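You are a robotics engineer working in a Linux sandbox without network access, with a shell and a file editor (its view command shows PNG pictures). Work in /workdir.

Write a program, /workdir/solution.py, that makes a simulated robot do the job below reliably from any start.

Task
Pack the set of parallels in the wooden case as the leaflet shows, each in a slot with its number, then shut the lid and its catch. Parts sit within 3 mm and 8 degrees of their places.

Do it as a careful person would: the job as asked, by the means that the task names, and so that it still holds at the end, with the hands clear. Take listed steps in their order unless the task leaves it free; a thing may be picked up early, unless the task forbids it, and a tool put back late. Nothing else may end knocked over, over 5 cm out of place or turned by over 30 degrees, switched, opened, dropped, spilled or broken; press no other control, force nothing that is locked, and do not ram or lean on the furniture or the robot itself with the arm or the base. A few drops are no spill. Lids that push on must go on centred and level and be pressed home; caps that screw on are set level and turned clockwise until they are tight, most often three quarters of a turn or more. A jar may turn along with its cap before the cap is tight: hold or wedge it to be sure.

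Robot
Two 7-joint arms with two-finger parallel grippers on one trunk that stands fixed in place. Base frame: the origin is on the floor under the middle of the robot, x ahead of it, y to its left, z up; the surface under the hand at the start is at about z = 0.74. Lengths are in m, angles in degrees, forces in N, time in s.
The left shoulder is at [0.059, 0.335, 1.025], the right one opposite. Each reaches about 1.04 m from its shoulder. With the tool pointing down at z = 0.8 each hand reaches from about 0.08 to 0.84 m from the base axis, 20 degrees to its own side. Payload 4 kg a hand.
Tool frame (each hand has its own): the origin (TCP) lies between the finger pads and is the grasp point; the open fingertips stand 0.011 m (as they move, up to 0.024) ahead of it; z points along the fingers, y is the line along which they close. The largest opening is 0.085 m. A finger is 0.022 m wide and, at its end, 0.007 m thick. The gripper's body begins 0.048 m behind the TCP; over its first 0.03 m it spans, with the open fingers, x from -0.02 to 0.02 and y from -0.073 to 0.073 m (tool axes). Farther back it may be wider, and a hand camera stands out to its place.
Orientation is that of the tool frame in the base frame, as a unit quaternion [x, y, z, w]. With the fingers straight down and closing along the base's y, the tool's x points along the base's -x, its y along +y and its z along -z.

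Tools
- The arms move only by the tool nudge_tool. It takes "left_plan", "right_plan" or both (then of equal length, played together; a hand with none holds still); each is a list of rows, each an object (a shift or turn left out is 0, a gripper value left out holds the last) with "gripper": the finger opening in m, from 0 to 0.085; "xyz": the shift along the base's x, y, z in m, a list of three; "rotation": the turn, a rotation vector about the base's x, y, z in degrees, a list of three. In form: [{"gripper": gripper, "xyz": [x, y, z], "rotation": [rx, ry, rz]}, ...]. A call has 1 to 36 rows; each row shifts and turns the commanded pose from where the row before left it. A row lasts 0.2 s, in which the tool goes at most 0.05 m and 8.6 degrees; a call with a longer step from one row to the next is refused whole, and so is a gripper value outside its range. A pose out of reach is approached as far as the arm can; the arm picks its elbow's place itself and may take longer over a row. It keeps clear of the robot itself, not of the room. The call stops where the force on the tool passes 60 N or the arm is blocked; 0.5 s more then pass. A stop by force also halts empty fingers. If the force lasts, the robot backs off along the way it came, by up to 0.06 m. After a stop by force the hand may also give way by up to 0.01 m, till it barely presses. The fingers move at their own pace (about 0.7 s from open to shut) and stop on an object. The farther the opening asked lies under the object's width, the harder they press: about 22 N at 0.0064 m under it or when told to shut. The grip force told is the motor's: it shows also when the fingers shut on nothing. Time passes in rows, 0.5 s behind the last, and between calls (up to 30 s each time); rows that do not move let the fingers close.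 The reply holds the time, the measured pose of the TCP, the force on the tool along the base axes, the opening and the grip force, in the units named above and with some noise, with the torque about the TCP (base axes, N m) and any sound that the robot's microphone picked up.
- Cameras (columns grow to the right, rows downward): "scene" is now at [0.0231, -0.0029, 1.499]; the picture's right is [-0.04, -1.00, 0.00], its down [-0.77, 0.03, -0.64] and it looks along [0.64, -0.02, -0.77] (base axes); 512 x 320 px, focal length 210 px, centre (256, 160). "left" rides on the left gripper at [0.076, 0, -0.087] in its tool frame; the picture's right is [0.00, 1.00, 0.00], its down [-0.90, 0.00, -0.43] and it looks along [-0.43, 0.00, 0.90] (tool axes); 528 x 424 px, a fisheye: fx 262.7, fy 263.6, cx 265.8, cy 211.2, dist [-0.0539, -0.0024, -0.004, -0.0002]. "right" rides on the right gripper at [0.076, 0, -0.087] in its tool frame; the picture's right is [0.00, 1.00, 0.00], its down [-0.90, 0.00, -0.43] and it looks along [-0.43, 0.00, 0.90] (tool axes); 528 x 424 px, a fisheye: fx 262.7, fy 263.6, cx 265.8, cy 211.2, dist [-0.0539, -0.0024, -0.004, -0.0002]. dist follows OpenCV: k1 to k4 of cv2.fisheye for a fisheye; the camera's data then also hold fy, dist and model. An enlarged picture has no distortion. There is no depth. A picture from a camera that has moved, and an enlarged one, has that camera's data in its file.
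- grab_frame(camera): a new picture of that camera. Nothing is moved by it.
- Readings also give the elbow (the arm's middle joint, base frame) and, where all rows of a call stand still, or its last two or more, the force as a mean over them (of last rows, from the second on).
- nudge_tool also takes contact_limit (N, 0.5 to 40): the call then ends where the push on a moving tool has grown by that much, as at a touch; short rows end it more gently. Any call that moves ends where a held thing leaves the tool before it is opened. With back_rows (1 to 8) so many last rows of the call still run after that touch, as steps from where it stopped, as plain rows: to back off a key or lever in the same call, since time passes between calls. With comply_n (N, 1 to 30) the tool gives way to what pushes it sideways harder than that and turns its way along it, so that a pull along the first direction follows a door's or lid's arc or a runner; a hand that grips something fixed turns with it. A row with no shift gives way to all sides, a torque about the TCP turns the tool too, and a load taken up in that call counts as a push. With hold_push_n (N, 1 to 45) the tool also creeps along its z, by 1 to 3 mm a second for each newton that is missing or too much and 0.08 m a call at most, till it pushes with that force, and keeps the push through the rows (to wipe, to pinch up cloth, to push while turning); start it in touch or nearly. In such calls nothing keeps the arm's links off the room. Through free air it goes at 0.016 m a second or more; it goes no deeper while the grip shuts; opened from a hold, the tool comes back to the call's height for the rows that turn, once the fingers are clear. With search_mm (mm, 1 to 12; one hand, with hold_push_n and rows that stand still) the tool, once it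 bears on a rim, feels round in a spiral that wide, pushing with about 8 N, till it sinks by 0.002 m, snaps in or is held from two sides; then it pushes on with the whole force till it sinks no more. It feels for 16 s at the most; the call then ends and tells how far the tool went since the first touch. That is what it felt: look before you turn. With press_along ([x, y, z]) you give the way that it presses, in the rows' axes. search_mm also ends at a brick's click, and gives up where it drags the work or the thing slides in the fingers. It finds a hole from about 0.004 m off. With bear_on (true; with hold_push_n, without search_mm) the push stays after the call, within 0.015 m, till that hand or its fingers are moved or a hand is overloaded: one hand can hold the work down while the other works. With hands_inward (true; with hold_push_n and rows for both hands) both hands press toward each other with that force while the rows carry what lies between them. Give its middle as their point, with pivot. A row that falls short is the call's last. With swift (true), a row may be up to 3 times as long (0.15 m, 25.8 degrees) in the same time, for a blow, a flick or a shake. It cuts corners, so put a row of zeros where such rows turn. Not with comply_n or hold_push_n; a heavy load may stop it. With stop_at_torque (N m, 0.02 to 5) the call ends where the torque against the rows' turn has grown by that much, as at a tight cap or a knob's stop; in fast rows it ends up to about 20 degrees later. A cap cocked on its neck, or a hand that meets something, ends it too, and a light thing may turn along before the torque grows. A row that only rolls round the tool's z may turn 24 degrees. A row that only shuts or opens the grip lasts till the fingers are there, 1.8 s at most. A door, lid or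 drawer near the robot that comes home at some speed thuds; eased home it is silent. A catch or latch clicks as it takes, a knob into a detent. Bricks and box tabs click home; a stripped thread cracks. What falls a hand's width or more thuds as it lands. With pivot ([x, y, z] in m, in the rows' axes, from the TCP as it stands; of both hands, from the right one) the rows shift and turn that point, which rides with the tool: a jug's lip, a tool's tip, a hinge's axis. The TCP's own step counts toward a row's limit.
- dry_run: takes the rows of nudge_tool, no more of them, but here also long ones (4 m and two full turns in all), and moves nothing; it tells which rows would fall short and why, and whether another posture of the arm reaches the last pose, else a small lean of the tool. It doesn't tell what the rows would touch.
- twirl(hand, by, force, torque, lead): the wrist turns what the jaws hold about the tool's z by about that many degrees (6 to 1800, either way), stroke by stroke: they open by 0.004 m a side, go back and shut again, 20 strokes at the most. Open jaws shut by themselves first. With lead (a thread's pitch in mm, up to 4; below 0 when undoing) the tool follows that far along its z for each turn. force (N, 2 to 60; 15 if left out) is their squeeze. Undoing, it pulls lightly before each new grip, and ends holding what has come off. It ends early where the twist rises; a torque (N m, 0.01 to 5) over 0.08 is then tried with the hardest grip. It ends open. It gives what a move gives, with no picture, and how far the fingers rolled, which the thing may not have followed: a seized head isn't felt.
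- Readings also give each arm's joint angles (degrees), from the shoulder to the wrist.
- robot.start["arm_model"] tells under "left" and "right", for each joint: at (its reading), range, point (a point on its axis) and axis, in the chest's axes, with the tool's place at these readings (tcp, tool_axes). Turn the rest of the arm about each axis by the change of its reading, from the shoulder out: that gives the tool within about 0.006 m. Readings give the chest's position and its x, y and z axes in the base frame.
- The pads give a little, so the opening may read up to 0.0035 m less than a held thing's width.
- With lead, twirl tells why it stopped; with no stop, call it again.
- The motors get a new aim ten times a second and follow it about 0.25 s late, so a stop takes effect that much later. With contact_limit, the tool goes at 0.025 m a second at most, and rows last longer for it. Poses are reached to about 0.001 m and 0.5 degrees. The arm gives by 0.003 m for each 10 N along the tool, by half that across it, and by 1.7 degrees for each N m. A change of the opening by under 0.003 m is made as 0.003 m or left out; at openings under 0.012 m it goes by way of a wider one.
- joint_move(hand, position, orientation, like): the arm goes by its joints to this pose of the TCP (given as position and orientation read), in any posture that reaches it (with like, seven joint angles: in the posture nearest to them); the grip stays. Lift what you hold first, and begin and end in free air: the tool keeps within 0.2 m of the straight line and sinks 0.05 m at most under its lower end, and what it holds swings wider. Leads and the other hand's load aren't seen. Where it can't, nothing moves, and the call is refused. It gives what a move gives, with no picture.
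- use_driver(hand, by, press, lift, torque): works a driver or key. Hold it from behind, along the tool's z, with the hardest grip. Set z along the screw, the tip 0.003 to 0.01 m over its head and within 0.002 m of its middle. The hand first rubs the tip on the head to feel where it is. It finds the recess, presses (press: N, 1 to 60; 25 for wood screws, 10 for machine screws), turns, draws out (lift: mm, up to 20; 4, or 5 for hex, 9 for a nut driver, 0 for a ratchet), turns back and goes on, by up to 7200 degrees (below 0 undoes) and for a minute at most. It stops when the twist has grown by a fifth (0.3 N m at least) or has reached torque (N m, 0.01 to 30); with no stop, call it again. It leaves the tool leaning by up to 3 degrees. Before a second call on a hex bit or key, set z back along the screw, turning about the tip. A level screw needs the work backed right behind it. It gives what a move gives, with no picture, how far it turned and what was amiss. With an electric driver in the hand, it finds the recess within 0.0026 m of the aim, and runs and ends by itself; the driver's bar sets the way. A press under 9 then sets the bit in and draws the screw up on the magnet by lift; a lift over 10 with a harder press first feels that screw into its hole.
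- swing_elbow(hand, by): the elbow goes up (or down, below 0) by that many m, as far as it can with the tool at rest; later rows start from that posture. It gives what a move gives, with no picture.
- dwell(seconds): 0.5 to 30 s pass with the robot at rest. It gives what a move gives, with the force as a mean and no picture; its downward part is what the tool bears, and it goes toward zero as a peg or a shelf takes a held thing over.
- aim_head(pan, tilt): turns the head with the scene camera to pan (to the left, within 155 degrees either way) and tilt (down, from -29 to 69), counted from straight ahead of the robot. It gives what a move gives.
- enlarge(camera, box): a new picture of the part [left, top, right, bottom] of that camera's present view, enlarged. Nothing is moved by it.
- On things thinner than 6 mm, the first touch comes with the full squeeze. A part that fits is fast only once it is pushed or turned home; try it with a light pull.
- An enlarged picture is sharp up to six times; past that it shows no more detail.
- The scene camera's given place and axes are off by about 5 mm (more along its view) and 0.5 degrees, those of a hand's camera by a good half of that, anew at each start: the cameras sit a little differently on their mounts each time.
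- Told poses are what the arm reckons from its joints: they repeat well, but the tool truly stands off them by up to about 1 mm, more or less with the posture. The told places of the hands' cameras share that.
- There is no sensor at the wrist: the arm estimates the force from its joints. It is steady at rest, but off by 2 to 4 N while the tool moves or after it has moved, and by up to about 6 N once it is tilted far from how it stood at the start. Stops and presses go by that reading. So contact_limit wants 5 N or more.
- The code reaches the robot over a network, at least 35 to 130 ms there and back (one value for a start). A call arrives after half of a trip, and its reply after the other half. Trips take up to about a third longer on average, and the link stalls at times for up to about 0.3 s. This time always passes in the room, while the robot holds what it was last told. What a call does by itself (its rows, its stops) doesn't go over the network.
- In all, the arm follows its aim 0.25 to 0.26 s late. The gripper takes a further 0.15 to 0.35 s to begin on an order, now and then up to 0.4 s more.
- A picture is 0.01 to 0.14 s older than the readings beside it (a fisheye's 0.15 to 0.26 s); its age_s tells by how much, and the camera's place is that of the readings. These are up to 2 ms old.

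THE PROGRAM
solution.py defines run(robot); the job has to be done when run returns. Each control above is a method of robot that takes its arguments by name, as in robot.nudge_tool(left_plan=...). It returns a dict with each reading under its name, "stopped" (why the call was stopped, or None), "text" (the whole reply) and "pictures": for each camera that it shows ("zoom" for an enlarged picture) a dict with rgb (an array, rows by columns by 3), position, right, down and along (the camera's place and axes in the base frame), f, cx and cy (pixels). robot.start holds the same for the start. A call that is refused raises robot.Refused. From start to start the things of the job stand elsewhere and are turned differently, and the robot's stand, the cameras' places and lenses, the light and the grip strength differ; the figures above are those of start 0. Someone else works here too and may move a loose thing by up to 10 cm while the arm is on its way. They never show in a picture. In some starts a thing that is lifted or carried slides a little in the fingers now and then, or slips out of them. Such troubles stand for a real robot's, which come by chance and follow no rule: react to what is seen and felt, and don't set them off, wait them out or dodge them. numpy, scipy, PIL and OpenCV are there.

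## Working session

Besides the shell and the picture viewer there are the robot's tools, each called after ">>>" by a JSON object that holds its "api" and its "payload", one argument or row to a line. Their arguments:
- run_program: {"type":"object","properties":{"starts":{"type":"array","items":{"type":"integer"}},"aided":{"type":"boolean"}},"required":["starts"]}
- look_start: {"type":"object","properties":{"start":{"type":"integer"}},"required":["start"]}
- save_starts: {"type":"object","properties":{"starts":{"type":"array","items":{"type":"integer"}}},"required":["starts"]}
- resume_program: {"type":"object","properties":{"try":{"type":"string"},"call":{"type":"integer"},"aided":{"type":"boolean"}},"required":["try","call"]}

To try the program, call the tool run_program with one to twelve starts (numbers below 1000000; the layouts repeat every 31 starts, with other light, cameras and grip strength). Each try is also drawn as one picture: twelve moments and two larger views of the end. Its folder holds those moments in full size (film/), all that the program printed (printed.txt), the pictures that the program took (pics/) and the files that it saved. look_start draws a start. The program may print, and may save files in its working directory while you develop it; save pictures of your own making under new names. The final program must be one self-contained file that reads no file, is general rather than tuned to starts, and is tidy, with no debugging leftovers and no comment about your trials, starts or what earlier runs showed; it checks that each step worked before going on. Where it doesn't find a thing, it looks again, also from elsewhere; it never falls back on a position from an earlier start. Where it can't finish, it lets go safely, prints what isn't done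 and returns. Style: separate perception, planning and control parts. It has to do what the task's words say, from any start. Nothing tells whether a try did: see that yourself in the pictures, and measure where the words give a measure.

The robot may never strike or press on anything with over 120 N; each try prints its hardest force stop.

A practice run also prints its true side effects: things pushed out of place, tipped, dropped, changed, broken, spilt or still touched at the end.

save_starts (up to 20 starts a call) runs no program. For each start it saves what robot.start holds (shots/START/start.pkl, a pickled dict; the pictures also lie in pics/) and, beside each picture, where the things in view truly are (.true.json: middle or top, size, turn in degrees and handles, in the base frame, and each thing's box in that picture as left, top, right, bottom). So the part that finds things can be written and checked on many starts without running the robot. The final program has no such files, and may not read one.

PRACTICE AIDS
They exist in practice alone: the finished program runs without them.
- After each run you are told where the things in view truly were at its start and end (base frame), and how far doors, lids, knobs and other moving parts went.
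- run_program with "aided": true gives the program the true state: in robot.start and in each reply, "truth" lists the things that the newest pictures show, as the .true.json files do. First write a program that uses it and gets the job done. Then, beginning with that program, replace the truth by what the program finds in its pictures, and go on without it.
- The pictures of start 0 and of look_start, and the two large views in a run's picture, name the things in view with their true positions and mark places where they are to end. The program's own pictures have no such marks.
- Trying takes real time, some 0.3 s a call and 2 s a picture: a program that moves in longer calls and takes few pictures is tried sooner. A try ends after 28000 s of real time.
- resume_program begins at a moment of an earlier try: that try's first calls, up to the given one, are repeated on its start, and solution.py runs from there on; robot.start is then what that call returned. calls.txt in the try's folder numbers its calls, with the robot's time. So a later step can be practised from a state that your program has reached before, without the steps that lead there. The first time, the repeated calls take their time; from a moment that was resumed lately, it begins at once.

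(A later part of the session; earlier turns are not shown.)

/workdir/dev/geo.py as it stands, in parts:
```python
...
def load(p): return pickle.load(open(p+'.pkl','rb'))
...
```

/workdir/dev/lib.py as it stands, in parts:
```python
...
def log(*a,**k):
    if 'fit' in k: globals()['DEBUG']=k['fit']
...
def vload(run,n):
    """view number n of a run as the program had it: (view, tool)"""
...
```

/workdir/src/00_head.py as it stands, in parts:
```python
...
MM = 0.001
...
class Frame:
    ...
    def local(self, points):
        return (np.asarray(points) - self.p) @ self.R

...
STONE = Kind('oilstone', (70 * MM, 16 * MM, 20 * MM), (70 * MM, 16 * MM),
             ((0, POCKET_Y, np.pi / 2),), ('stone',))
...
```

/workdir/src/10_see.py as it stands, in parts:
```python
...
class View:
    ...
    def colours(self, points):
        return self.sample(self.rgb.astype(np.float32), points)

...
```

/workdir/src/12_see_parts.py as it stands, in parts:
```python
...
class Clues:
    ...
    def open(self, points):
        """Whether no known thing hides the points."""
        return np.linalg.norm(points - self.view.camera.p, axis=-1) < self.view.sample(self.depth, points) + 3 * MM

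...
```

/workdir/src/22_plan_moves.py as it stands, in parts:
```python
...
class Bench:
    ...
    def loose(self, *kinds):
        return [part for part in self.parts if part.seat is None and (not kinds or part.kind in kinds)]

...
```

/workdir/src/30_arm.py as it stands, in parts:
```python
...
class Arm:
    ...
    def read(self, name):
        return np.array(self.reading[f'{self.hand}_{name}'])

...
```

View /workdir/pics/a.png

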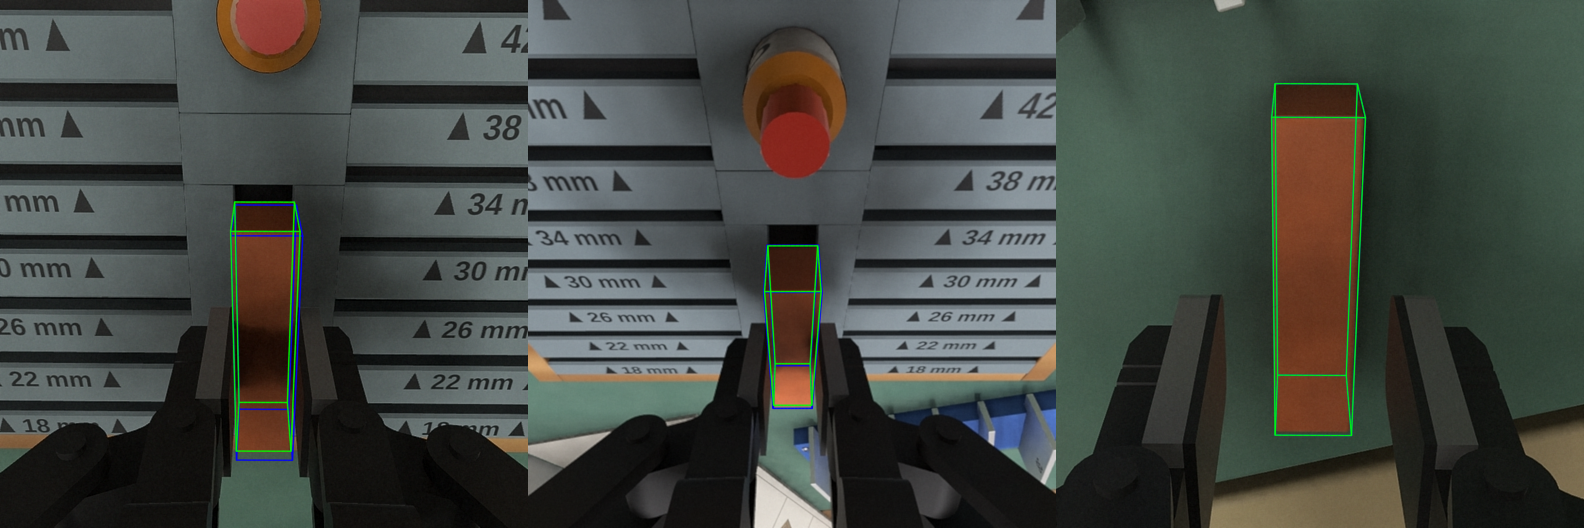

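```bash
cd /workdir && export OMP_NUM_THREADS=1; python3 - <<'E'
exec(open('dev/lib.py').read())
from scipy.ndimage import map_coordinates
for run,n,ns in (('019_start7',25,(10,11,12,13)),('019_start7',27,()),('019_start27',27,()),('019_start5',31,())):
    v,tool=vload(run,n)
    f=tool@v.load.frame if v.load else v.bench.loose(STONE)[0].frame
    rgb=v.rgb.astype(np.float32)
    def prof(a,b,off):
        pts=np.linspace(a,b,161)[None]+np.linspace(-1,1,9)[:,None,None]*off
        c=v.colours(f(pts*MM)).mean(0); g=np.linalg.norm(np.gradient(cv2.GaussianBlur(np.log(c+25),(1,0),sigmaX=0.1,sigmaY=2),axis=0),axis=1)
        t=np.linspace(np.array(a),np.array(b),161); k=[i for i in range(1,160) if g[i]>g[i-1] and g[i]>g[i+1] and g[i]>0.3*g.max()]
        return [(float(round(t[i][np.abs(np.array(b)-a).argmax()],2)),float(round(g[i],3))) for i in k]
    print(run,n,'eye',(f.local(v.camera.p)/MM).round())
    print('  +x',prof([31,0,0],[39,0,0],np.array([0,4,0])),' -x',prof([-31,0,0],[-39,0,0],np.array([0,4,0])))
    for x in (-25,25): print('  y@',x,prof([x,5,0],[x,11,0],np.array([4,0,0])),prof([x,-5,0],[x,-11,0],np.array([4,0,0])))
E
```

```text
019_start7 25 eye [-78.  -4. 125.]
  +x [(34.1, 0.04500000178813934)]  -x [(-35.3, 0.07400000095367432)]
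  y@ -25 [(7.78, 0.11800000071525574)] [(-8.07, 0.07000000029802322)]
  y@ 25 [(7.7, 0.03999999910593033)] [(-8.15, 0.04800000041723251)]
019_start7 27 eye [78.  2. 98.]
  +x [(36.2, 0.06499999761581421)]  -x [(-31.75, 0.03400000184774399)]
  y@ -25 [(8.56, 0.06400000303983688), (8.86, 0.07900000363588333), (9.76, 0.1120000034570694)] [(-6.91, 0.026000000536441803), (-7.4, 0.08399999886751175), (-8.26, 0.03500000014901161), (-8.68, 0.07199999690055847), (-9.01, 0.04899999871850014), (-10.36, 0.05700000002980232)]
  y@ 25 [(8.07, 0.03200000151991844)] [(-6.99, 0.014999999664723873), (-7.62, 0.03999999910593033)]
019_start27 27 eye [108.   0.  68.]
  +x [(35.95, 0.03099999949336052)]  -x [(-31.9, 0.007000000216066837), (-33.95, 0.013000000268220901), (-34.75, 0.007000000216066837)]
  y@ -25 [(7.66, 0.020999999716877937), (8.86, 0.04699999839067459)] [(-7.96, 0.017999999225139618), (-9.12, 0.0430000014603138)]
  y@ 25 [(7.66, 0.05700000002980232)] [(-7.74, 0.052000001072883606)]
019_start5 31 eye [ -2.  36. 112.]
  +x [(34.2, 0.03799999877810478)]  -x [(-34.25, 0.03099999949336052)]
  y@ -25 [(8.52, 0.03799999877810478)] [(-7.14, 0.06700000166893005)]
  y@ 25 [(8.49, 0.017000000923871994)] [(-7.21, 0.03700000047683716)]
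```

```bash
cd /workdir && for d in runs/016_* runs/019_start5 runs/019_start0; do echo $d $(awk '/TAKE oilstone/{f=1} f&&/held/{h=$0} f&&/ seat /{print h; print; exit}' $d/log.txt | sed 's/.*held//; s/.* seat/ SEAT/' | cut -c1-95); done; echo plates; grep -h " seat " runs/016_start27/log.txt | sed 's/.* seat//' | head -8 | tr '\n' ' '
```

```text
runs/016_start12 [(0.37, [1.6, -0.5, -0.1, -0.0, 0.0, 0.1]), (0.5, [-0.2, -0.4, -4.7, 0.0, 0.0, -0.0]), (0.45, SEAT [1.1, -0.2, -1.3, -0.2, -0.2, 0.2] [ 0. -0.5 4. ]
runs/016_start25 [(0.52, [0.1, -0.2, -0.9, 0.0, -0.0, 0.0]), (0.55, [-0.0, -0.2, -2.0, 0.0, 0.0, 0.0]), (0.49, SEAT [0.9, -0.4, -1.6, -0.2, -0.1, 0.1] [ 1.2 -0.1 4.3]
runs/016_start27 [(0.51, [-0.4, -0.0, -0.1, -0.0, 0.0, 0.1]), (0.52, [-2.4, 0.0, -2.3, -0.0, 0.0, 0.1]), (0.49, SEAT [1.0, 0.8, 4.5, 0.1, -0.2, 0.4] [-4.9 -0.9 8.1]
runs/016_start36 [(0.2, [-0.1, 0.0, 0.0, 0.0, -0.0, -0.0]), (0.36, [-0.1, -0.0, -6.8, 0.0, 0.0, -0.0]), (0.31, SEAT [0.5, 0.0, -2.5, 0.0, -0.1, 0.2] [-0.4 -1.4 -0.6]
runs/019_start5 SEAT False width 70.0 play 0.012 tool z [ 0.18 0.29 -0.94]
runs/019_start0
plates
 [0.4, -0.3, -0.2, -0.2, -0.4, -0.3] [-0.7  1.5  2.9]  [1.0, 0.8, 4.5, 0.1, -0.2, 0.4] [-4.9 -0.9  8.1]  [-0.0, 0.3, 0.6, 0.2, 0.3, 0.1] [-2.3 -0.1  3.7]  [1.0, 0.3, -0.1, -0.1, -0.2, -0.1] [-2.4  0.2  2.8]  [0.6, 0.0, -0.3, 0.1, -0.0, -0.0] [-2.9  2.3  3.9]  [0.7, -0.3, -0.1, -0.1, -0.0, 0.2] [-3.8  1.9  3.2]  [0.7, 0.7, -0.3, -0.3, -0.1, -0.1] [-3.6 -2.5  4.1]  [0.9, 0.3, -0.6, -0.1, -0.1, -0.1] [-2.  -2.4  2.3] 
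```

```bash
cd /workdir && grep -h "  held" runs/019_start7/log.txt | sed 's/.*held//; s/, -\?0\.[0-9], -\?[0-9]\.[0-9], -\?0\.[0-9]\]/]/g' | awk 'NR%2==0' | head; grep -h "  held" runs/016_start27/log.txt | sed 's/.*held//; s/, -\?0\.[0-9], -\?[0-9]\.[0-9], -\?0\.[0-9]\]/]/g' | awk 'NR%2==0' | head -8;  grep -A9 "TAKE oilstone" runs/019_start7/log.txt | tail -10 | cut -c1-170 | grep "TAKE\|held\|seat\|stage"
```

```text
 [(0.43, [-0.2, 0.1, -0.0]), (0.4, [-0.3, 0.0, -1.1]), (0.35, [-1.8, 0.1, -2.4])]
 [(0.38, [0.7, 0.5, -0.0]), (0.51, [-0.5, 0.3, -3.6]), (0.45, [-0.7, 0.2, -3.9])]
 [(0.52, [0.8, -0.2, -0.2]), (0.49, [0.4, -0.2, -1.1]), (0.44, [0.2, -0.1, -2.3])]
 [(0.46, [0.4, 0.1, -0.1]), (0.42, [-0.2, 0.1, -1.0]), (0.36, [-0.4, -0.0, -1.7])]
 [(0.51, [-0.4, -0.0, -0.1]), (0.52, [-2.4, 0.0, -2.3]), (0.49, [-3.7, 0.1, -3.0])]
 [(0.51, [-1.2, 0.1, 0.0]), (0.43, [0.1, 0.0, -9.2]), (0.47, [-3.9, 0.1, -2.9])]
 [(0.66, [-0.1, 0.0, -0.2]), (0.63, [-0.3, 0.0, -0.8]), (0.58, [-0.4, 0.0, -1.1])]
 [(0.65, [-0.1, -0.1, -0.2]), (0.65, [-0.1, -0.1, -1.1]), (0.59, [-0.2, -0.1, -1.6])]
 [(0.66, [-0.2, -0.0, -0.1]), (0.66, [-0.3, -0.0, -0.8]), (0.61, [-0.4, -0.0, -1.0])]
 [(0.67, [0.1, 0.0, -0.5]), (0.65, [-0.1, 0.0, -1.0]), (0.59, [-0.3, 0.0, -1.6])]
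 [(0.68, [0.1, -0.0, -0.9]), (0.66, [-0.3, 0.0, -1.4]), (0.6, [-0.4, 0.0, -1.6])]
 174.7 v033 TAKE oilstone left [-0.3, -0.4, -0.1, -0.0, 0.0, 0.1] 0.61 cost 1.24 grip [-4.2, 0.0, 15.0]
 180.9 v034   held [(0.47, [0.7, -0.1, -0.5, 0.0, -0.0, -0.1]), (0.44, [0.4, -0.1, -1.2, 0.0, 0.0, -0.1]), (0.39, [0.0, 0.0, -2.5, 0.0, 1.4, -0.1])]
 183.8 v035   held [(0.52, [0.8, -0.2, -0.2, 0.0, -0.0, -0.0]), (0.49, [0.4, -0.2, -1.1, 0.0, 0.0, -0.1]), (0.44, [0.2, -0.1, -2.3, 0.0, 1.5, -0.0])]
 185.5 v035   stage True [0.8, -0.1, -0.0, -0.0, 0.0, 0.0] [ 0.7 -1.3 -1.8]
 186.7 v035   stage True [-0.5, 0.8, 0.2, -0.0, 0.0, 0.0] [-0.5 -1.  -2.3]
 189.2 v035   stage True [-0.2, -0.6, 0.6, 0.0, -0.1, 0.1] [-2.1  0.1 -1.6]
 190.6 v035   seat [1.1, -0.0, -0.5, 0.1, -0.3, -0.0] [-1.   0.7  2.5]
```

```bash
cd /workdir; wc -l src/*
```

```text
   237 src/00_head.py
   306 src/10_see.py
   406 src/12_see_parts.py
   270 src/20_plan.py
   357 src/22_plan_moves.py
   105 src/24_plan_case.py
   156 src/30_arm.py
   168 src/40_survey.py
   212 src/50_pack.py
   125 src/60_close.py
  2342 total
```

```bash
cd /workdir; cat src/00_head* src/10_see*
```

```text
"""Packs a set of parallels into its wooden case, then shuts the lid and its catch.

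The order is the leaflet's: oilstone and oil bottle, then the parallels from the tallest
pair (at the hinge) to the lowest, then the lid, then the catch.

The file has four parts: what is known of the things, perception, planning and control.
Lengths are in metres and angles in radians, but for the rows sent to the robot.
"""
import itertools
from dataclasses import dataclass, field, replace
from functools import cache, cached_property, partial

import cv2
import numpy as np
from numpy.lib.stride_tricks import sliding_window_view
from scipy.ndimage import uniform_filter
from scipy.optimize import least_squares, linear_sum_assignment
from scipy.sparse import csr_array
from scipy.sparse.csgraph import dijkstra
from scipy.spatial.transform import Rotation

MM = 0.001
DEG = np.pi / 180
UP = np.array([0.0, 0.0, 1.0])


class Trouble(Exception):
    """A step did not work."""


class Lost(Trouble):
    """A part is no longer where it was known to be."""

    def __init__(self, kind, point, how):
        super().__init__(f'the {kind.name} {how}')
        self.kind, self.point = kind, point


# ======================================================================================
# The things and the robot
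# ======================================================================================
TABLE_Z = 0.74

# The case's frame: origin in the middle of the insert's top, x along the slots, y to the hinge.
CASE_HALF, INSERT_HALF = np.array([137.3, 97.3]) * MM, np.array([124.6, 89.7]) * MM
CASE_HEIGHT = 28 * MM
INSERT_Z = TABLE_Z + CASE_HEIGHT
RECESS_DEPTH = 8 * MM
SLOT_X, SLOT_PITCH, SLOT_LENGTH, SLOT_WIDTH = 73.9 * MM, 22 * MM, 101.5 * MM, 4.8 * MM
SIZES = (46, 42, 38, 34, 30, 26, 22, 18)                # the slots' numbers, from the hinge on
SLOT_Y = {size: (3.5 - row) * SLOT_PITCH for row, size in enumerate(SIZES)}
POCKET_Y, POCKET_SIZE = -27.9 * MM, (17.7 * MM, 72.2 * MM)
HOLE_Y, HOLE_RADIUS = 52 * MM, 11.8 * MM
ARROW_SIZE = (6.4 * MM, 7.0 * MM)                       # the triangles beside each number
ARROWS = np.array([[side * SLOT_X + end * 21 * MM, y - 9 * MM, 0.0]
                   for side in (-1, 1) for end in (-1, 1) for y in SLOT_Y.values()])
HINGE = np.array([0.0, 99.0, 0.3]) * MM
LID_OPEN, LID_LENGTH, LID_DEPTH, LID_WALL = 100 * DEG, 196.5 * MM, 48 * MM, 7.5 * MM
HASP_PIVOT = np.array([198.7, 18.0]) * MM               # along the lid, and up from its rim
HASP_LENGTH, HASP_WIDTH = 38 * MM, 26 * MM
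HASP_OPEN, HASP_STOP = 80 * DEG, 100 * DEG

RACK_SIZE, RACK_FLOOR_Z = np.array([264.0, 70.0, 15.0]) * MM, TABLE_Z + 7 * MM
FLOORS = np.array([TABLE_Z, RACK_FLOOR_Z, TABLE_Z + RACK_SIZE[2], INSERT_Z - RECESS_DEPTH, INSERT_Z])
LEAFLET_HEIGHT, LEAFLET_LEAN = 0.305, 30 * DEG
CAP_HEIGHT, BOTTLE_SHOULDER = 15 * MM, 19 * MM          # both down from the oil bottle's top

UPPER_ARM, FOREARM, WRIST_TO_TCP = 0.4208, 0.3143, 0.3095
FINGER_WIDTH, FULL_OPENING = 22 * MM, 85 * MM
CAMERA_PLACE = np.array([0.0763, 0.0, -0.0866])         # in the tool's frame
CAMERA_AXES = np.array([[0.0, -0.9026, -0.4305], [1.0, 0.0, 0.0], [0.0, -0.4305, 0.9026]])


def unit(v):
    return v / np.linalg.norm(v, axis=-1, keepdims=True)


def wrap(angle, period=2 * np.pi):
    return (angle + period / 2) % period - period / 2


def turn(vector):
    """The rotation matrix of a rotation vector, or of several."""
    return Rotation.from_rotvec(vector).as_matrix()


def azimuth(v):
    return np.arctan2(v[..., 1], v[..., 0])


def heading(angle):
    return np.array([np.cos(angle), np.sin(angle), 0.0])


@dataclass
class Frame:
    """A rigid frame: its origin, and its axes as columns."""
    p: np.ndarray
    R: np.ndarray = field(default_factory=lambda: np.eye(3))

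    @staticmethod
    def level(x, y, z, yaw=0.0):
        return Frame(np.array([x, y, z], float), turn(yaw * UP))

    @property
    def yaw(self):
        return azimuth(self.R[:, 0])

    def __call__(self, points):
        return self.p + np.asarray(points) @ self.R.T

    def local(self, points):
        return (np.asarray(points) - self.p) @ self.R

    def __matmul__(self, other):
        return Frame(self(other.p), self.R @ other.R)

    def inverse(self):
        return Frame(-self.p @ self.R, self.R.T)

    def shifted(self, by):
        return Frame(self.p + by, self.R)

    def turned(self, vector, about):
        spin = turn(vector)
        return Frame(about + spin @ (self.p - about), spin @ self.R)


@dataclass
class Box:
    frame: Frame
    half: np.ndarray

    @staticmethod
    def spanning(frame, low, high):
        low, high = np.array(low, float), np.array(high, float)
        return Box(frame @ Frame((low + high) / 2), (high - low) / 2)

    def grown(self, by):
        return Box(self.frame, self.half + by)

    def distance(self, points):
        d = np.abs(self.frame.local(points)) - self.half
        return np.linalg.norm(np.maximum(d, 0), axis=-1) + np.minimum(d.max(axis=-1), 0)

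    def entry(self, eye, ways):
        """At what multiple of each way a sight line from the eye enters the box; infinite if never."""
        start, ways = self.frame.local(eye), ways @ self.frame.R + 1e-12
        near, far = (-start - np.sign(ways) * self.half) / ways, (np.sign(ways) * self.half - start) / ways
        near, far = np.maximum(near.max(axis=-1), 0), far.min(axis=-1)
        return np.where(near < far, near, np.inf)

    def hides(self, eye, points):
        return self.entry(eye, points - eye) < 1

    def points(self, step=np.inf):
        """Its corners, or points all through it."""
        ticks = [np.linspace(-h, h, int(2 * h / step) + 2) for h in self.half]
        return self.frame(np.array(list(itertools.product(*ticks))))


@dataclass(frozen=True)
class Kind:
    """A kind of part. Its frame has the origin in the middle of its top, and x along it."""
    name: str
    size: tuple             # length, width and height
    top: tuple              # length and width of the top face
    seats: tuple            # x, y and turn of its places in the case
    colours: tuple
    is_round: bool = False

    @property
    def height(self):
        return self.size[2]

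    def box(self, frame):
        return Box(frame @ Frame(-self.height / 2 * UP), np.array(self.size) / 2)

    def seat(self, k):
        x, y, yaw = self.seats[k]
        return Frame.level(x, y, self.height - RECESS_DEPTH, yaw)


STONE = Kind('oilstone', (70 * MM, 16 * MM, 20 * MM), (70 * MM, 16 * MM),
             ((0, POCKET_Y, np.pi / 2),), ('stone',))
BOTTLE = Kind('oil bottle', (22 * MM, 22 * MM, 44 * MM), (12.4 * MM, 12.4 * MM),
              ((0, HOLE_Y, 0),), ('cap', 'oil'), is_round=True)
PARALLELS = {size: Kind(f'{size} mm parallel', (100 * MM, 4 * MM, size * MM), (100 * MM, 4 * MM),
                        ((-SLOT_X, y, 0), (SLOT_X, y, 0)), ('steel',))
             for size, y in SLOT_Y.items()}

# How much redder and bluer than the green bench top things are, as logarithms.
HUES = {'bench': (0.0, 0.0), 'insert': (0.12, 0.13), 'steel': (0.24, 0.08), 'rack': (-0.05, 0.5),
        'wood': (0.48, -0.25), 'stone': (0.85, -0.28), 'cap': (0.8, 0.03), 'oil': (0.68, -0.58)}


@dataclass(eq=False)
class Part:
    kind: Kind
    frame: Frame
    seat: int = None        # which of its kind's seats it is packed in
    astray: bool = False    # whether it had to be searched for

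    def box(self):
        return self.kind.box(self.frame)


def case_box(case):
    return Box.spanning(case, np.r_[-CASE_HALF, -CASE_HEIGHT], np.r_[CASE_HALF, 0])


def lid_frame(case, angle):
    """The lid opened by `angle`: origin on the hinge, axes like the case's when it is shut."""
    return case @ Frame(HINGE, turn([-angle, 0.0, 0.0]))


def hasp_frame(case, lid, angle):
    """The hasp raised by `angle` from the lid's front: origin on its pivot, -y along it."""
    pivot = np.array([0.0, -HASP_PIVOT[0], HASP_PIVOT[1]])
    return lid_frame(case, lid) @ Frame(pivot, turn([np.pi / 2 - angle, 0.0, 0.0]))


def tip_reach(opening):
    """How far the fingertips stand ahead of the TCP; they swing back as the fingers open."""
    link, out = 57.2 * MM, opening / 2 - 5 * MM
    return 24 * MM - 0.93 * (link - np.sqrt(link ** 2 - out ** 2))


def finger_boxes(tool, opening):
    """The two fingers, the links behind them and the palm."""
    gap, tip = opening / 2 / MM + 0.3, tip_reach(opening) / MM
    spans = np.array([[[-12, gap, tip - 40], [12, gap + 14, tip + 1]],
                      [[-20, gap, -80], [20, gap + 40, tip - 40]],
                      [[-20, 0, -80], [20, 40, -46]]]) * MM
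    return [Box.spanning(tool @ Frame.level(0, 0, 0, side), *span) for side in (0, np.pi) for span in spans]


# ======================================================================================
# Perception
# ======================================================================================
def hues(rgb):
    """How red and how blue colours are against their green."""
    rgb = np.log(np.asarray(rgb, np.float32) + 12)
    return rgb[..., [0, 2]] - rgb[..., 1:2]


def bench_tint(rgb):
    """The hue of the green bench top in a camera; all other hues are told from it."""
    hue = hues(cv2.blur(rgb, (3, 3))).reshape(-1, 2)
    tint = np.median(hue[(hue[:, 0] < -0.15) & (hue[:, 1] < 0)], axis=0)
    for _ in range(3):
        tint = np.median(hue[np.linalg.norm(hue - tint, axis=1) < 0.07], axis=0)
    return tint


class View:
    """One picture with its camera, which sits off its told place by the frame `mount`."""

    def __init__(self, picture, mount=None, tint=None, fingers=()):
        self.rgb = picture['rgb']
        axes = np.array([picture['right'], picture['down'], picture['along']]).T
        self.told = Frame(np.array(picture['position']), Rotation.from_matrix(axes).as_matrix())
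        self.camera = self.told if mount is None else self.told @ mount
        self.focal = np.array([picture['f'], picture.get('fy', picture['f'])])
        self.centre = np.array([picture['cx'], picture['cy']]) - 0.5
        self.lens = picture['dist'] if picture.get('model') == 'fisheye' else None
        self.tint, self.fingers = tint, list(fingers)

    def pixels(self, seen):
        """The pixels of points given in the camera's frame."""
        if self.lens is None:
            return self.centre + self.focal * seen[..., :2] / np.maximum(seen[..., 2:], 1e-4)
        off = np.linalg.norm(seen[..., :2], axis=-1, keepdims=True) + 1e-9
        angle = np.minimum(np.arctan2(off, seen[..., 2:]), 1.4)
        bent = angle * np.polyval(np.r_[self.lens[::-1], 1.0], angle ** 2)
        return self.centre + self.focal * bent * seen[..., :2] / off

    def project(self, points):
        return self.pixels(self.camera.local(points))

    def at_height(self, points, z):
        """Where the sight lines to the points pass at a height."""
        sight = points - self.camera.p
        return self.camera.p + sight * (z - self.camera.p[2]) / sight[..., 2:]

    def shows(self, points, screens=(), border=2):
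        """Whether points lie in the picture, hidden neither by the fingers nor by the screens."""
        pixels, size = self.project(points), np.array(self.rgb.shape[1::-1])
        shown = np.all((pixels > border) & (pixels < size - 1 - border), axis=-1)
        for box in self.fingers + list(screens):
            shown &= ~box.hides(self.camera.p, points)
        return shown

    def sample(self, image, points):
        """An image of this view at a two-dimensional array of points; zero outside it."""
        return cv2.remap(image, self.project(points).astype(np.float32), None, cv2.INTER_LINEAR)

    def colours(self, points):
        return self.sample(self.rgb.astype(np.float32), points)

    @cached_property
    def nearest_hues(self):
        rgb = cv2.GaussianBlur(self.rgb.astype(np.float32), (0, 0), 1.0)
        misses = np.linalg.norm(hues(rgb)[:, :, None] - self.tint - list(HUES.values()), axis=-1)
        return np.where(rgb.max(axis=-1) > 35, misses.argmin(axis=-1), -1)

    def mask(self, colours):
        """An image that is 1 where the picture has one of the named colours."""
        return np.float32(np.isin(self.nearest_hues, [list(HUES).index(name) for name in colours]))

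    @cached_property
    def slopes(self):
        """The products xx, xy and yy of how the colours change along x and y of the picture."""
        rgb = cv2.GaussianBlur(np.log(self.rgb.astype(np.float32) + 25), (0, 0), 1.1)
        y, x = np.gradient(rgb, axis=(0, 1))
        return np.dstack([(a * b).mean(axis=-1) for a, b in ((x, x), (x, y), (y, y))])

    def edges(self, points, along):
        """How clearly, from 0 to 1, an edge runs through the points in the given directions."""
        u, v = np.moveaxis(unit(self.project(points + MM * along) - self.project(points) + 1e-9), -1, 0)
        xx, xy, yy = np.moveaxis(self.sample(self.slopes, points), -1, 0)
        astray = np.clip(u * u * xx + 2 * u * v * xy + v * v * yy, 0, xx + yy)
        slope = np.maximum(np.sqrt(xx + yy - astray) - np.sqrt(astray), 0)
        return slope / (slope + 0.06)

    @cached_property
    def lines(self):
        """The long straight lines in an enlarged picture, each as the rays to its two ends."""
        finder, rgb = cv2.createLineSegmentDetector(cv2.LSD_REFINE_STD, 0.6), self.rgb.astype(np.float32)
        images = [90 * (brightness(rgb) - 2.7), 100 * (hues(cv2.blur(rgb, (3, 3)))[..., 0] + 1)]
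        found = [finder.detect(np.clip(image, 0, 255).astype(np.uint8))[0] for image in images]
        ends = np.vstack([np.zeros((0, 1, 4))] + [f for f in found if f is not None]).reshape(-1, 2, 2)
        ends = ends[np.argsort(-np.linalg.norm(ends[:, 0] - ends[:, 1], axis=1))[:110]]
        return np.dstack([(ends - self.centre) / self.focal, np.ones(ends.shape[:2])]) @ self.camera.R.T


class Patch:
    """A rectangle in a frame's xy plane, as a grid on which pictures are laid flat."""

    def __init__(self, frame, half, step):
        self.frame, self.step = frame, step
        self.count = np.round(np.array(half) / step).astype(int)
        x, y = np.meshgrid(*[np.arange(-n, n + 1) * step for n in self.count])
        self.xy = np.stack([x, y], axis=-1)
        self.points = frame(np.stack([x, y, 0 * x], axis=-1))

    def point(self, column, row):
        return self.frame(np.r_[(np.array([column, row]) - self.count) * self.step, 0.0])


def brightness(rgb):
    return np.log(rgb.mean(axis=-1) + 12.0).astype(np.float32)


def peak(scores):
    """The height of a score map's peak, and its column and row to a fraction of a cell."""
    row, column = np.unravel_index(np.argmax(scores), scores.shape)
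    place = []
    for line, k in ((scores[row], column), (scores[:, column], row)):
        inner = 0 < k < len(line) - 1
        bend = 2 * line[k] - line[k - 1] - line[k + 1] if inner else 0.0
        place.append(k + (0.5 * (line[k + 1] - line[k - 1]) / bend if bend > 0 else 0.0))
    return scores[row, column], place


def spread(mask, cells):
    return cv2.dilate(mask.astype(np.uint8), np.ones((2 * cells + 1,) * 2, np.uint8)) > 0


# ---- fitting outlines -----------------------------------------------------------------
# An outline is an array of [point, direction of the edge there], in a thing's own frame.
def trace(lines, count):
    """The outline along some straight lines, each given by its two ends."""
    start, end = np.array(lines, float).swapaxes(0, 1)
    along = unit(end - start)
    points = np.linspace(start + MM * along, end - MM * along, count, axis=1)
    return np.stack(np.broadcast_arrays(points, along[:, None]), axis=2).reshape(-1, 2, 3)


def sides(corners):
    return list(zip(corners, np.roll(corners, 1, axis=0)))


def rectangle(x, y):
    return np.array([[x, y, 0], [-x, y, 0], [-x, -y, 0], [x, -y, 0]])


def climb(score, size):
    """The best of a few numbers between -3 and 3, by differential evolution from zero."""
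    random = np.random.default_rng(0)
    xs = np.clip(random.normal(0, 1.3, (1500, size)), -3, 3) * (random.random((1500, size)) < 0.6)
    scores = score(xs)
    for step in 0.4 * 0.78 ** np.arange(18):
        best = np.argsort(-scores)[:40]
        a, b, c = xs[random.choice(best, (3, 350))]
        young = np.where(random.random(a.shape) < 0.7, a, b) + random.random((350, 1)) ** 2 * (b - c)
        young = np.clip(young + random.normal(0, step, a.shape) * (random.random(a.shape) < 0.5), -3, 3)
        xs, scores = np.vstack([xs[best], young]), np.r_[scores[best], score(young)]
    return xs[np.argmax(scores)]


def fit_outline(views, outlines, frame, freedom, screens=()):
    """The frame near the given one that lays the outlines on the pictures' edges.

    `freedom` says how far it is likely off: three shifts and three turns in its own axes.
    Also returned is how clearly each point of the outlines then shows.
    """
    outlines = [o[view.shows(frame(o[:, 0]), screens)] for view, o in zip(views, outlines)]
    if min(len(o) for o in outlines) < 8:
        return frame, np.zeros(1)

    def support(xs):
        origins = frame(xs[:, None, :3] * freedom[:3])
        axes = (frame.R @ turn(xs[:, 3:] * freedom[3:])).transpose(0, 2, 1)
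        return np.hstack([view.edges(origins + o[:, 0] @ axes, o[:, 1] @ axes)
                          for view, o in zip(views, outlines)])

    x = climb(lambda xs: support(xs).mean(axis=1) - 0.015 * np.log1p(xs ** 2).sum(axis=1), 6)
    fitted = frame @ Frame(x[:3] * freedom[:3], turn(x[3:] * freedom[3:]))
    log(fit=(outlines, fitted, support(x[None])[0]))
    return fitted, support(x[None])[0]


def leeway(x, y, z, roll, pitch, yaw):
    """A freedom for a fit, from millimetres and degrees."""
    return np.array([x * MM, y * MM, z * MM, roll * DEG, pitch * DEG, yaw * DEG])


# ---- the case -------------------------------------------------------------------------
def case_patterns(step):
    """The open case from above: the shades of its insert, and where it is of wood."""
    fine = Patch(Frame(np.zeros(3)), (CASE_HALF + 10 * MM) // step * step, step / 4)
    x, y = np.abs(fine.xy[..., 0]), fine.xy[..., 1]
    shade = np.ones(x.shape, np.float32)
    for slot_y in SLOT_Y.values():
        shade[(np.abs(x - SLOT_X) < 24 * MM) & (np.abs(y - slot_y + 8.3 * MM) < 2.8 * MM)] = 0.8
        shade[(np.abs(x - SLOT_X) < SLOT_LENGTH / 2) & (np.abs(y - slot_y) < SLOT_WIDTH / 2)] = 0
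    shade[(x < POCKET_SIZE[0] / 2) & (np.abs(y - POCKET_Y) < POCKET_SIZE[1] / 2)] = 0
    shade[np.hypot(x, y - HOLE_Y) < HOLE_RADIUS] = 0
    wood = (x < CASE_HALF[0]) & (y > -CASE_HALF[1]) & (np.abs(fine.xy) > INSERT_HALF).any(axis=-1)
    return [cv2.GaussianBlur(np.float32(pattern), (0, 0), 2.5)[::4, ::4] for pattern in (shade, wood)]


def match_case(view, around, half, yaws, step):
    """The best place for the open case near a frame, and how well it fits (up to 1)."""
    shade, wood = case_patterns(step)
    inner = (slice(int(20 * MM / step), -int(20 * MM / step)),) * 2
    patch = Patch(around, (half, half), step)
    rgb = view.colours(patch.points)
    light, warmth = brightness(rgb), np.log((rgb[..., 0] + 12) / (rgb[..., 2] + 12))
    flat = np.dstack([np.clip(light - cv2.GaussianBlur(light, (0, 0), 20 * MM / step), -0.6, 0.3),
                      np.clip(warmth - view.tint[0] + view.tint[1], 0.4, 0.8)]).astype(np.float32)
    noise = np.random.default_rng(0).normal(0, 0.01, flat.shape).astype(np.float32)
    middle, best = tuple(patch.count.astype(float)), (-1.0, None)
    for yaw in yaws:
        turned = noise + cv2.warpAffine(flat, cv2.getRotationMatrix2D(middle, yaw / DEG, 1),
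                                        light.shape, borderValue=(0.0, 0.4))
        score, place = peak(cv2.matchTemplate(turned[inner][..., 0], shade[inner], cv2.TM_CCOEFF_NORMED)
                            + cv2.matchTemplate(turned[..., 1], wood, cv2.TM_CCOEFF_NORMED))
        if score / 2 > best[0]:
            shift = (np.array(place) + np.array(wood.shape[::-1]) // 2 - patch.count) * step
            best = score / 2, around @ Frame.level(0, 0, 0, yaw) @ Frame(np.r_[shift, 0.0])
    return best


def find_case(view):
    """The open case anywhere on the bench, or None."""
    bench = Frame.level(0.65, 0.0, INSERT_Z)
    _, rough = match_case(view, bench, 0.47, np.arange(0, 360, 3) * DEG, 3 * MM)
    yaws = [side + k * DEG for side in (0, np.pi) for k in range(-3, 4)]
    score, case = match_case(view, rough, 0.2, yaws, 1.5 * MM)
    return case if score > 0.4 else None


def case_outline():
    """The printed triangles, with two points on each side, and the border of the insert."""
    width, height = ARROW_SIZE
    arrow = np.array([[-width / 2, -height / 3, 0], [width / 2, -height / 3, 0], [0, 2 * height / 3, 0]])
    return np.vstack([trace(sides(place + arrow), 5).reshape(3, 5, 2, 3)[:, 1::2].reshape(-1, 2, 3)
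                      for place in ARROWS] + [trace(sides(rectangle(*INSERT_HALF)), 20)])


def refine_case(view, case, near, screens, calibrated=True):
    """The case's frame to a few tenths of a millimetre around a point of it, or None."""
    about = Frame(case.local(near) * [1, 1, 0])
    outline = case_outline() - [about.p, np.zeros(3)]
    level = Frame(np.r_[case.p[:2], INSERT_Z], case.R)
    freedom = leeway(2, 2, 0.4, 0, 0, 0.6) if calibrated else leeway(2, 2, 3, 0.3, 0.3, 0.6)
    fitted, support = fit_outline([view], [outline], level @ about, freedom, screens)
    return fitted @ about.inverse() if np.sum(support > 0.3) >= max(20, 0.75 * len(support)) else None


def refine_shut_case(view, case):
    """The case's frame by the top of its shut lid, or None if the lid is not seen to be shut."""
    outline = trace(sides(rectangle(*CASE_HALF) + LID_DEPTH * UP), 30)
    fitted, support = fit_outline([view], [outline], case, leeway(3, 3, 0.5, 0, 0, 1))
    log('  shut', show(case.inverse() @ fitted), len(support), np.mean(support > 0.3))
    return fitted if np.sum(support > 0.3) >= max(30, 0.7 * len(support)) else None


def find_arrows(view, case, search):
    """Which of the insert's printed triangles show near their places, and at which pixels."""
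    step, (width, height) = 0.2 * MM, ARROW_SIZE
    fine = Patch(Frame(np.zeros(3)), (4.6 * MM, 4.8 * MM), step / 4)
    rise = fine.xy[..., 1] / height + 1 / 3 + 0.1
    inside = (rise > 0) & (np.abs(fine.xy[..., 0]) < width / 2 * (1 - rise))
    pattern = cv2.GaussianBlur(np.float32(~inside), (0, 0), 6)[::4, ::4]
    mask = np.float32(spread(inside, 16) & (rise < 0.95))[::4, ::4]
    lift = np.array([0.0, 0.1 * height, 0.0])
    found, pixels = [], []
    for k in np.flatnonzero(view.shows(case(ARROWS), border=12)):
        patch = Patch(case @ Frame(ARROWS[k] + lift), fine.count * fine.step + search, step)
        flat = view.colours(patch.points).mean(axis=-1)
        scores = cv2.matchTemplate(flat, pattern, cv2.TM_CCOEFF_NORMED, mask=mask)
        score, place = peak(np.nan_to_num(scores, nan=0.0, posinf=0.0, neginf=0.0))
        if score > 0.82 and 0 < min(place) and max(place) < len(scores) - 1:
            middle = patch.point(*(place + np.array(pattern.shape[::-1]) // 2))
            found.append(k)
            pixels.append(view.project(middle - case.R @ lift))
    return np.array(found, int), np.array(pixels).reshape(-1, 2)


def fit_mount(views, cases):
    """How a hand's camera sits off its told place, from views of the case at several turns."""
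    arrows = [find_arrows(view, case, 1.5 * MM) for view, case in zip(views, cases)]
    doubt = np.concatenate([[3 * MM] * 3, [0.3 * DEG] * 3, [0.1] * 3,
                            np.tile([0.5 * MM] * 3 + [0.08 * DEG] * 3, len(views))])

    def frames(x):
        x = x * doubt
        case = Frame.level(*cases[0].p[:2] + x[6:8], INSERT_Z, cases[0].yaw + x[8])
        strays = [Frame(stray[:3], turn(stray[3:])) for stray in x[9:].reshape(-1, 6)]
        return Frame(x[:3], turn(x[3:6])), case, strays

    def misses(x):
        mount, case, strays = frames(x)
        seen = [view.pixels((view.told @ stray @ mount).local(case(ARROWS[found]))) - pixels
                for view, stray, (found, pixels) in zip(views, strays, arrows)]
        return np.r_[np.concatenate(seen).ravel() / 0.3, x]

    return frames(least_squares(misses, np.zeros(len(doubt))).x)[:2]
```

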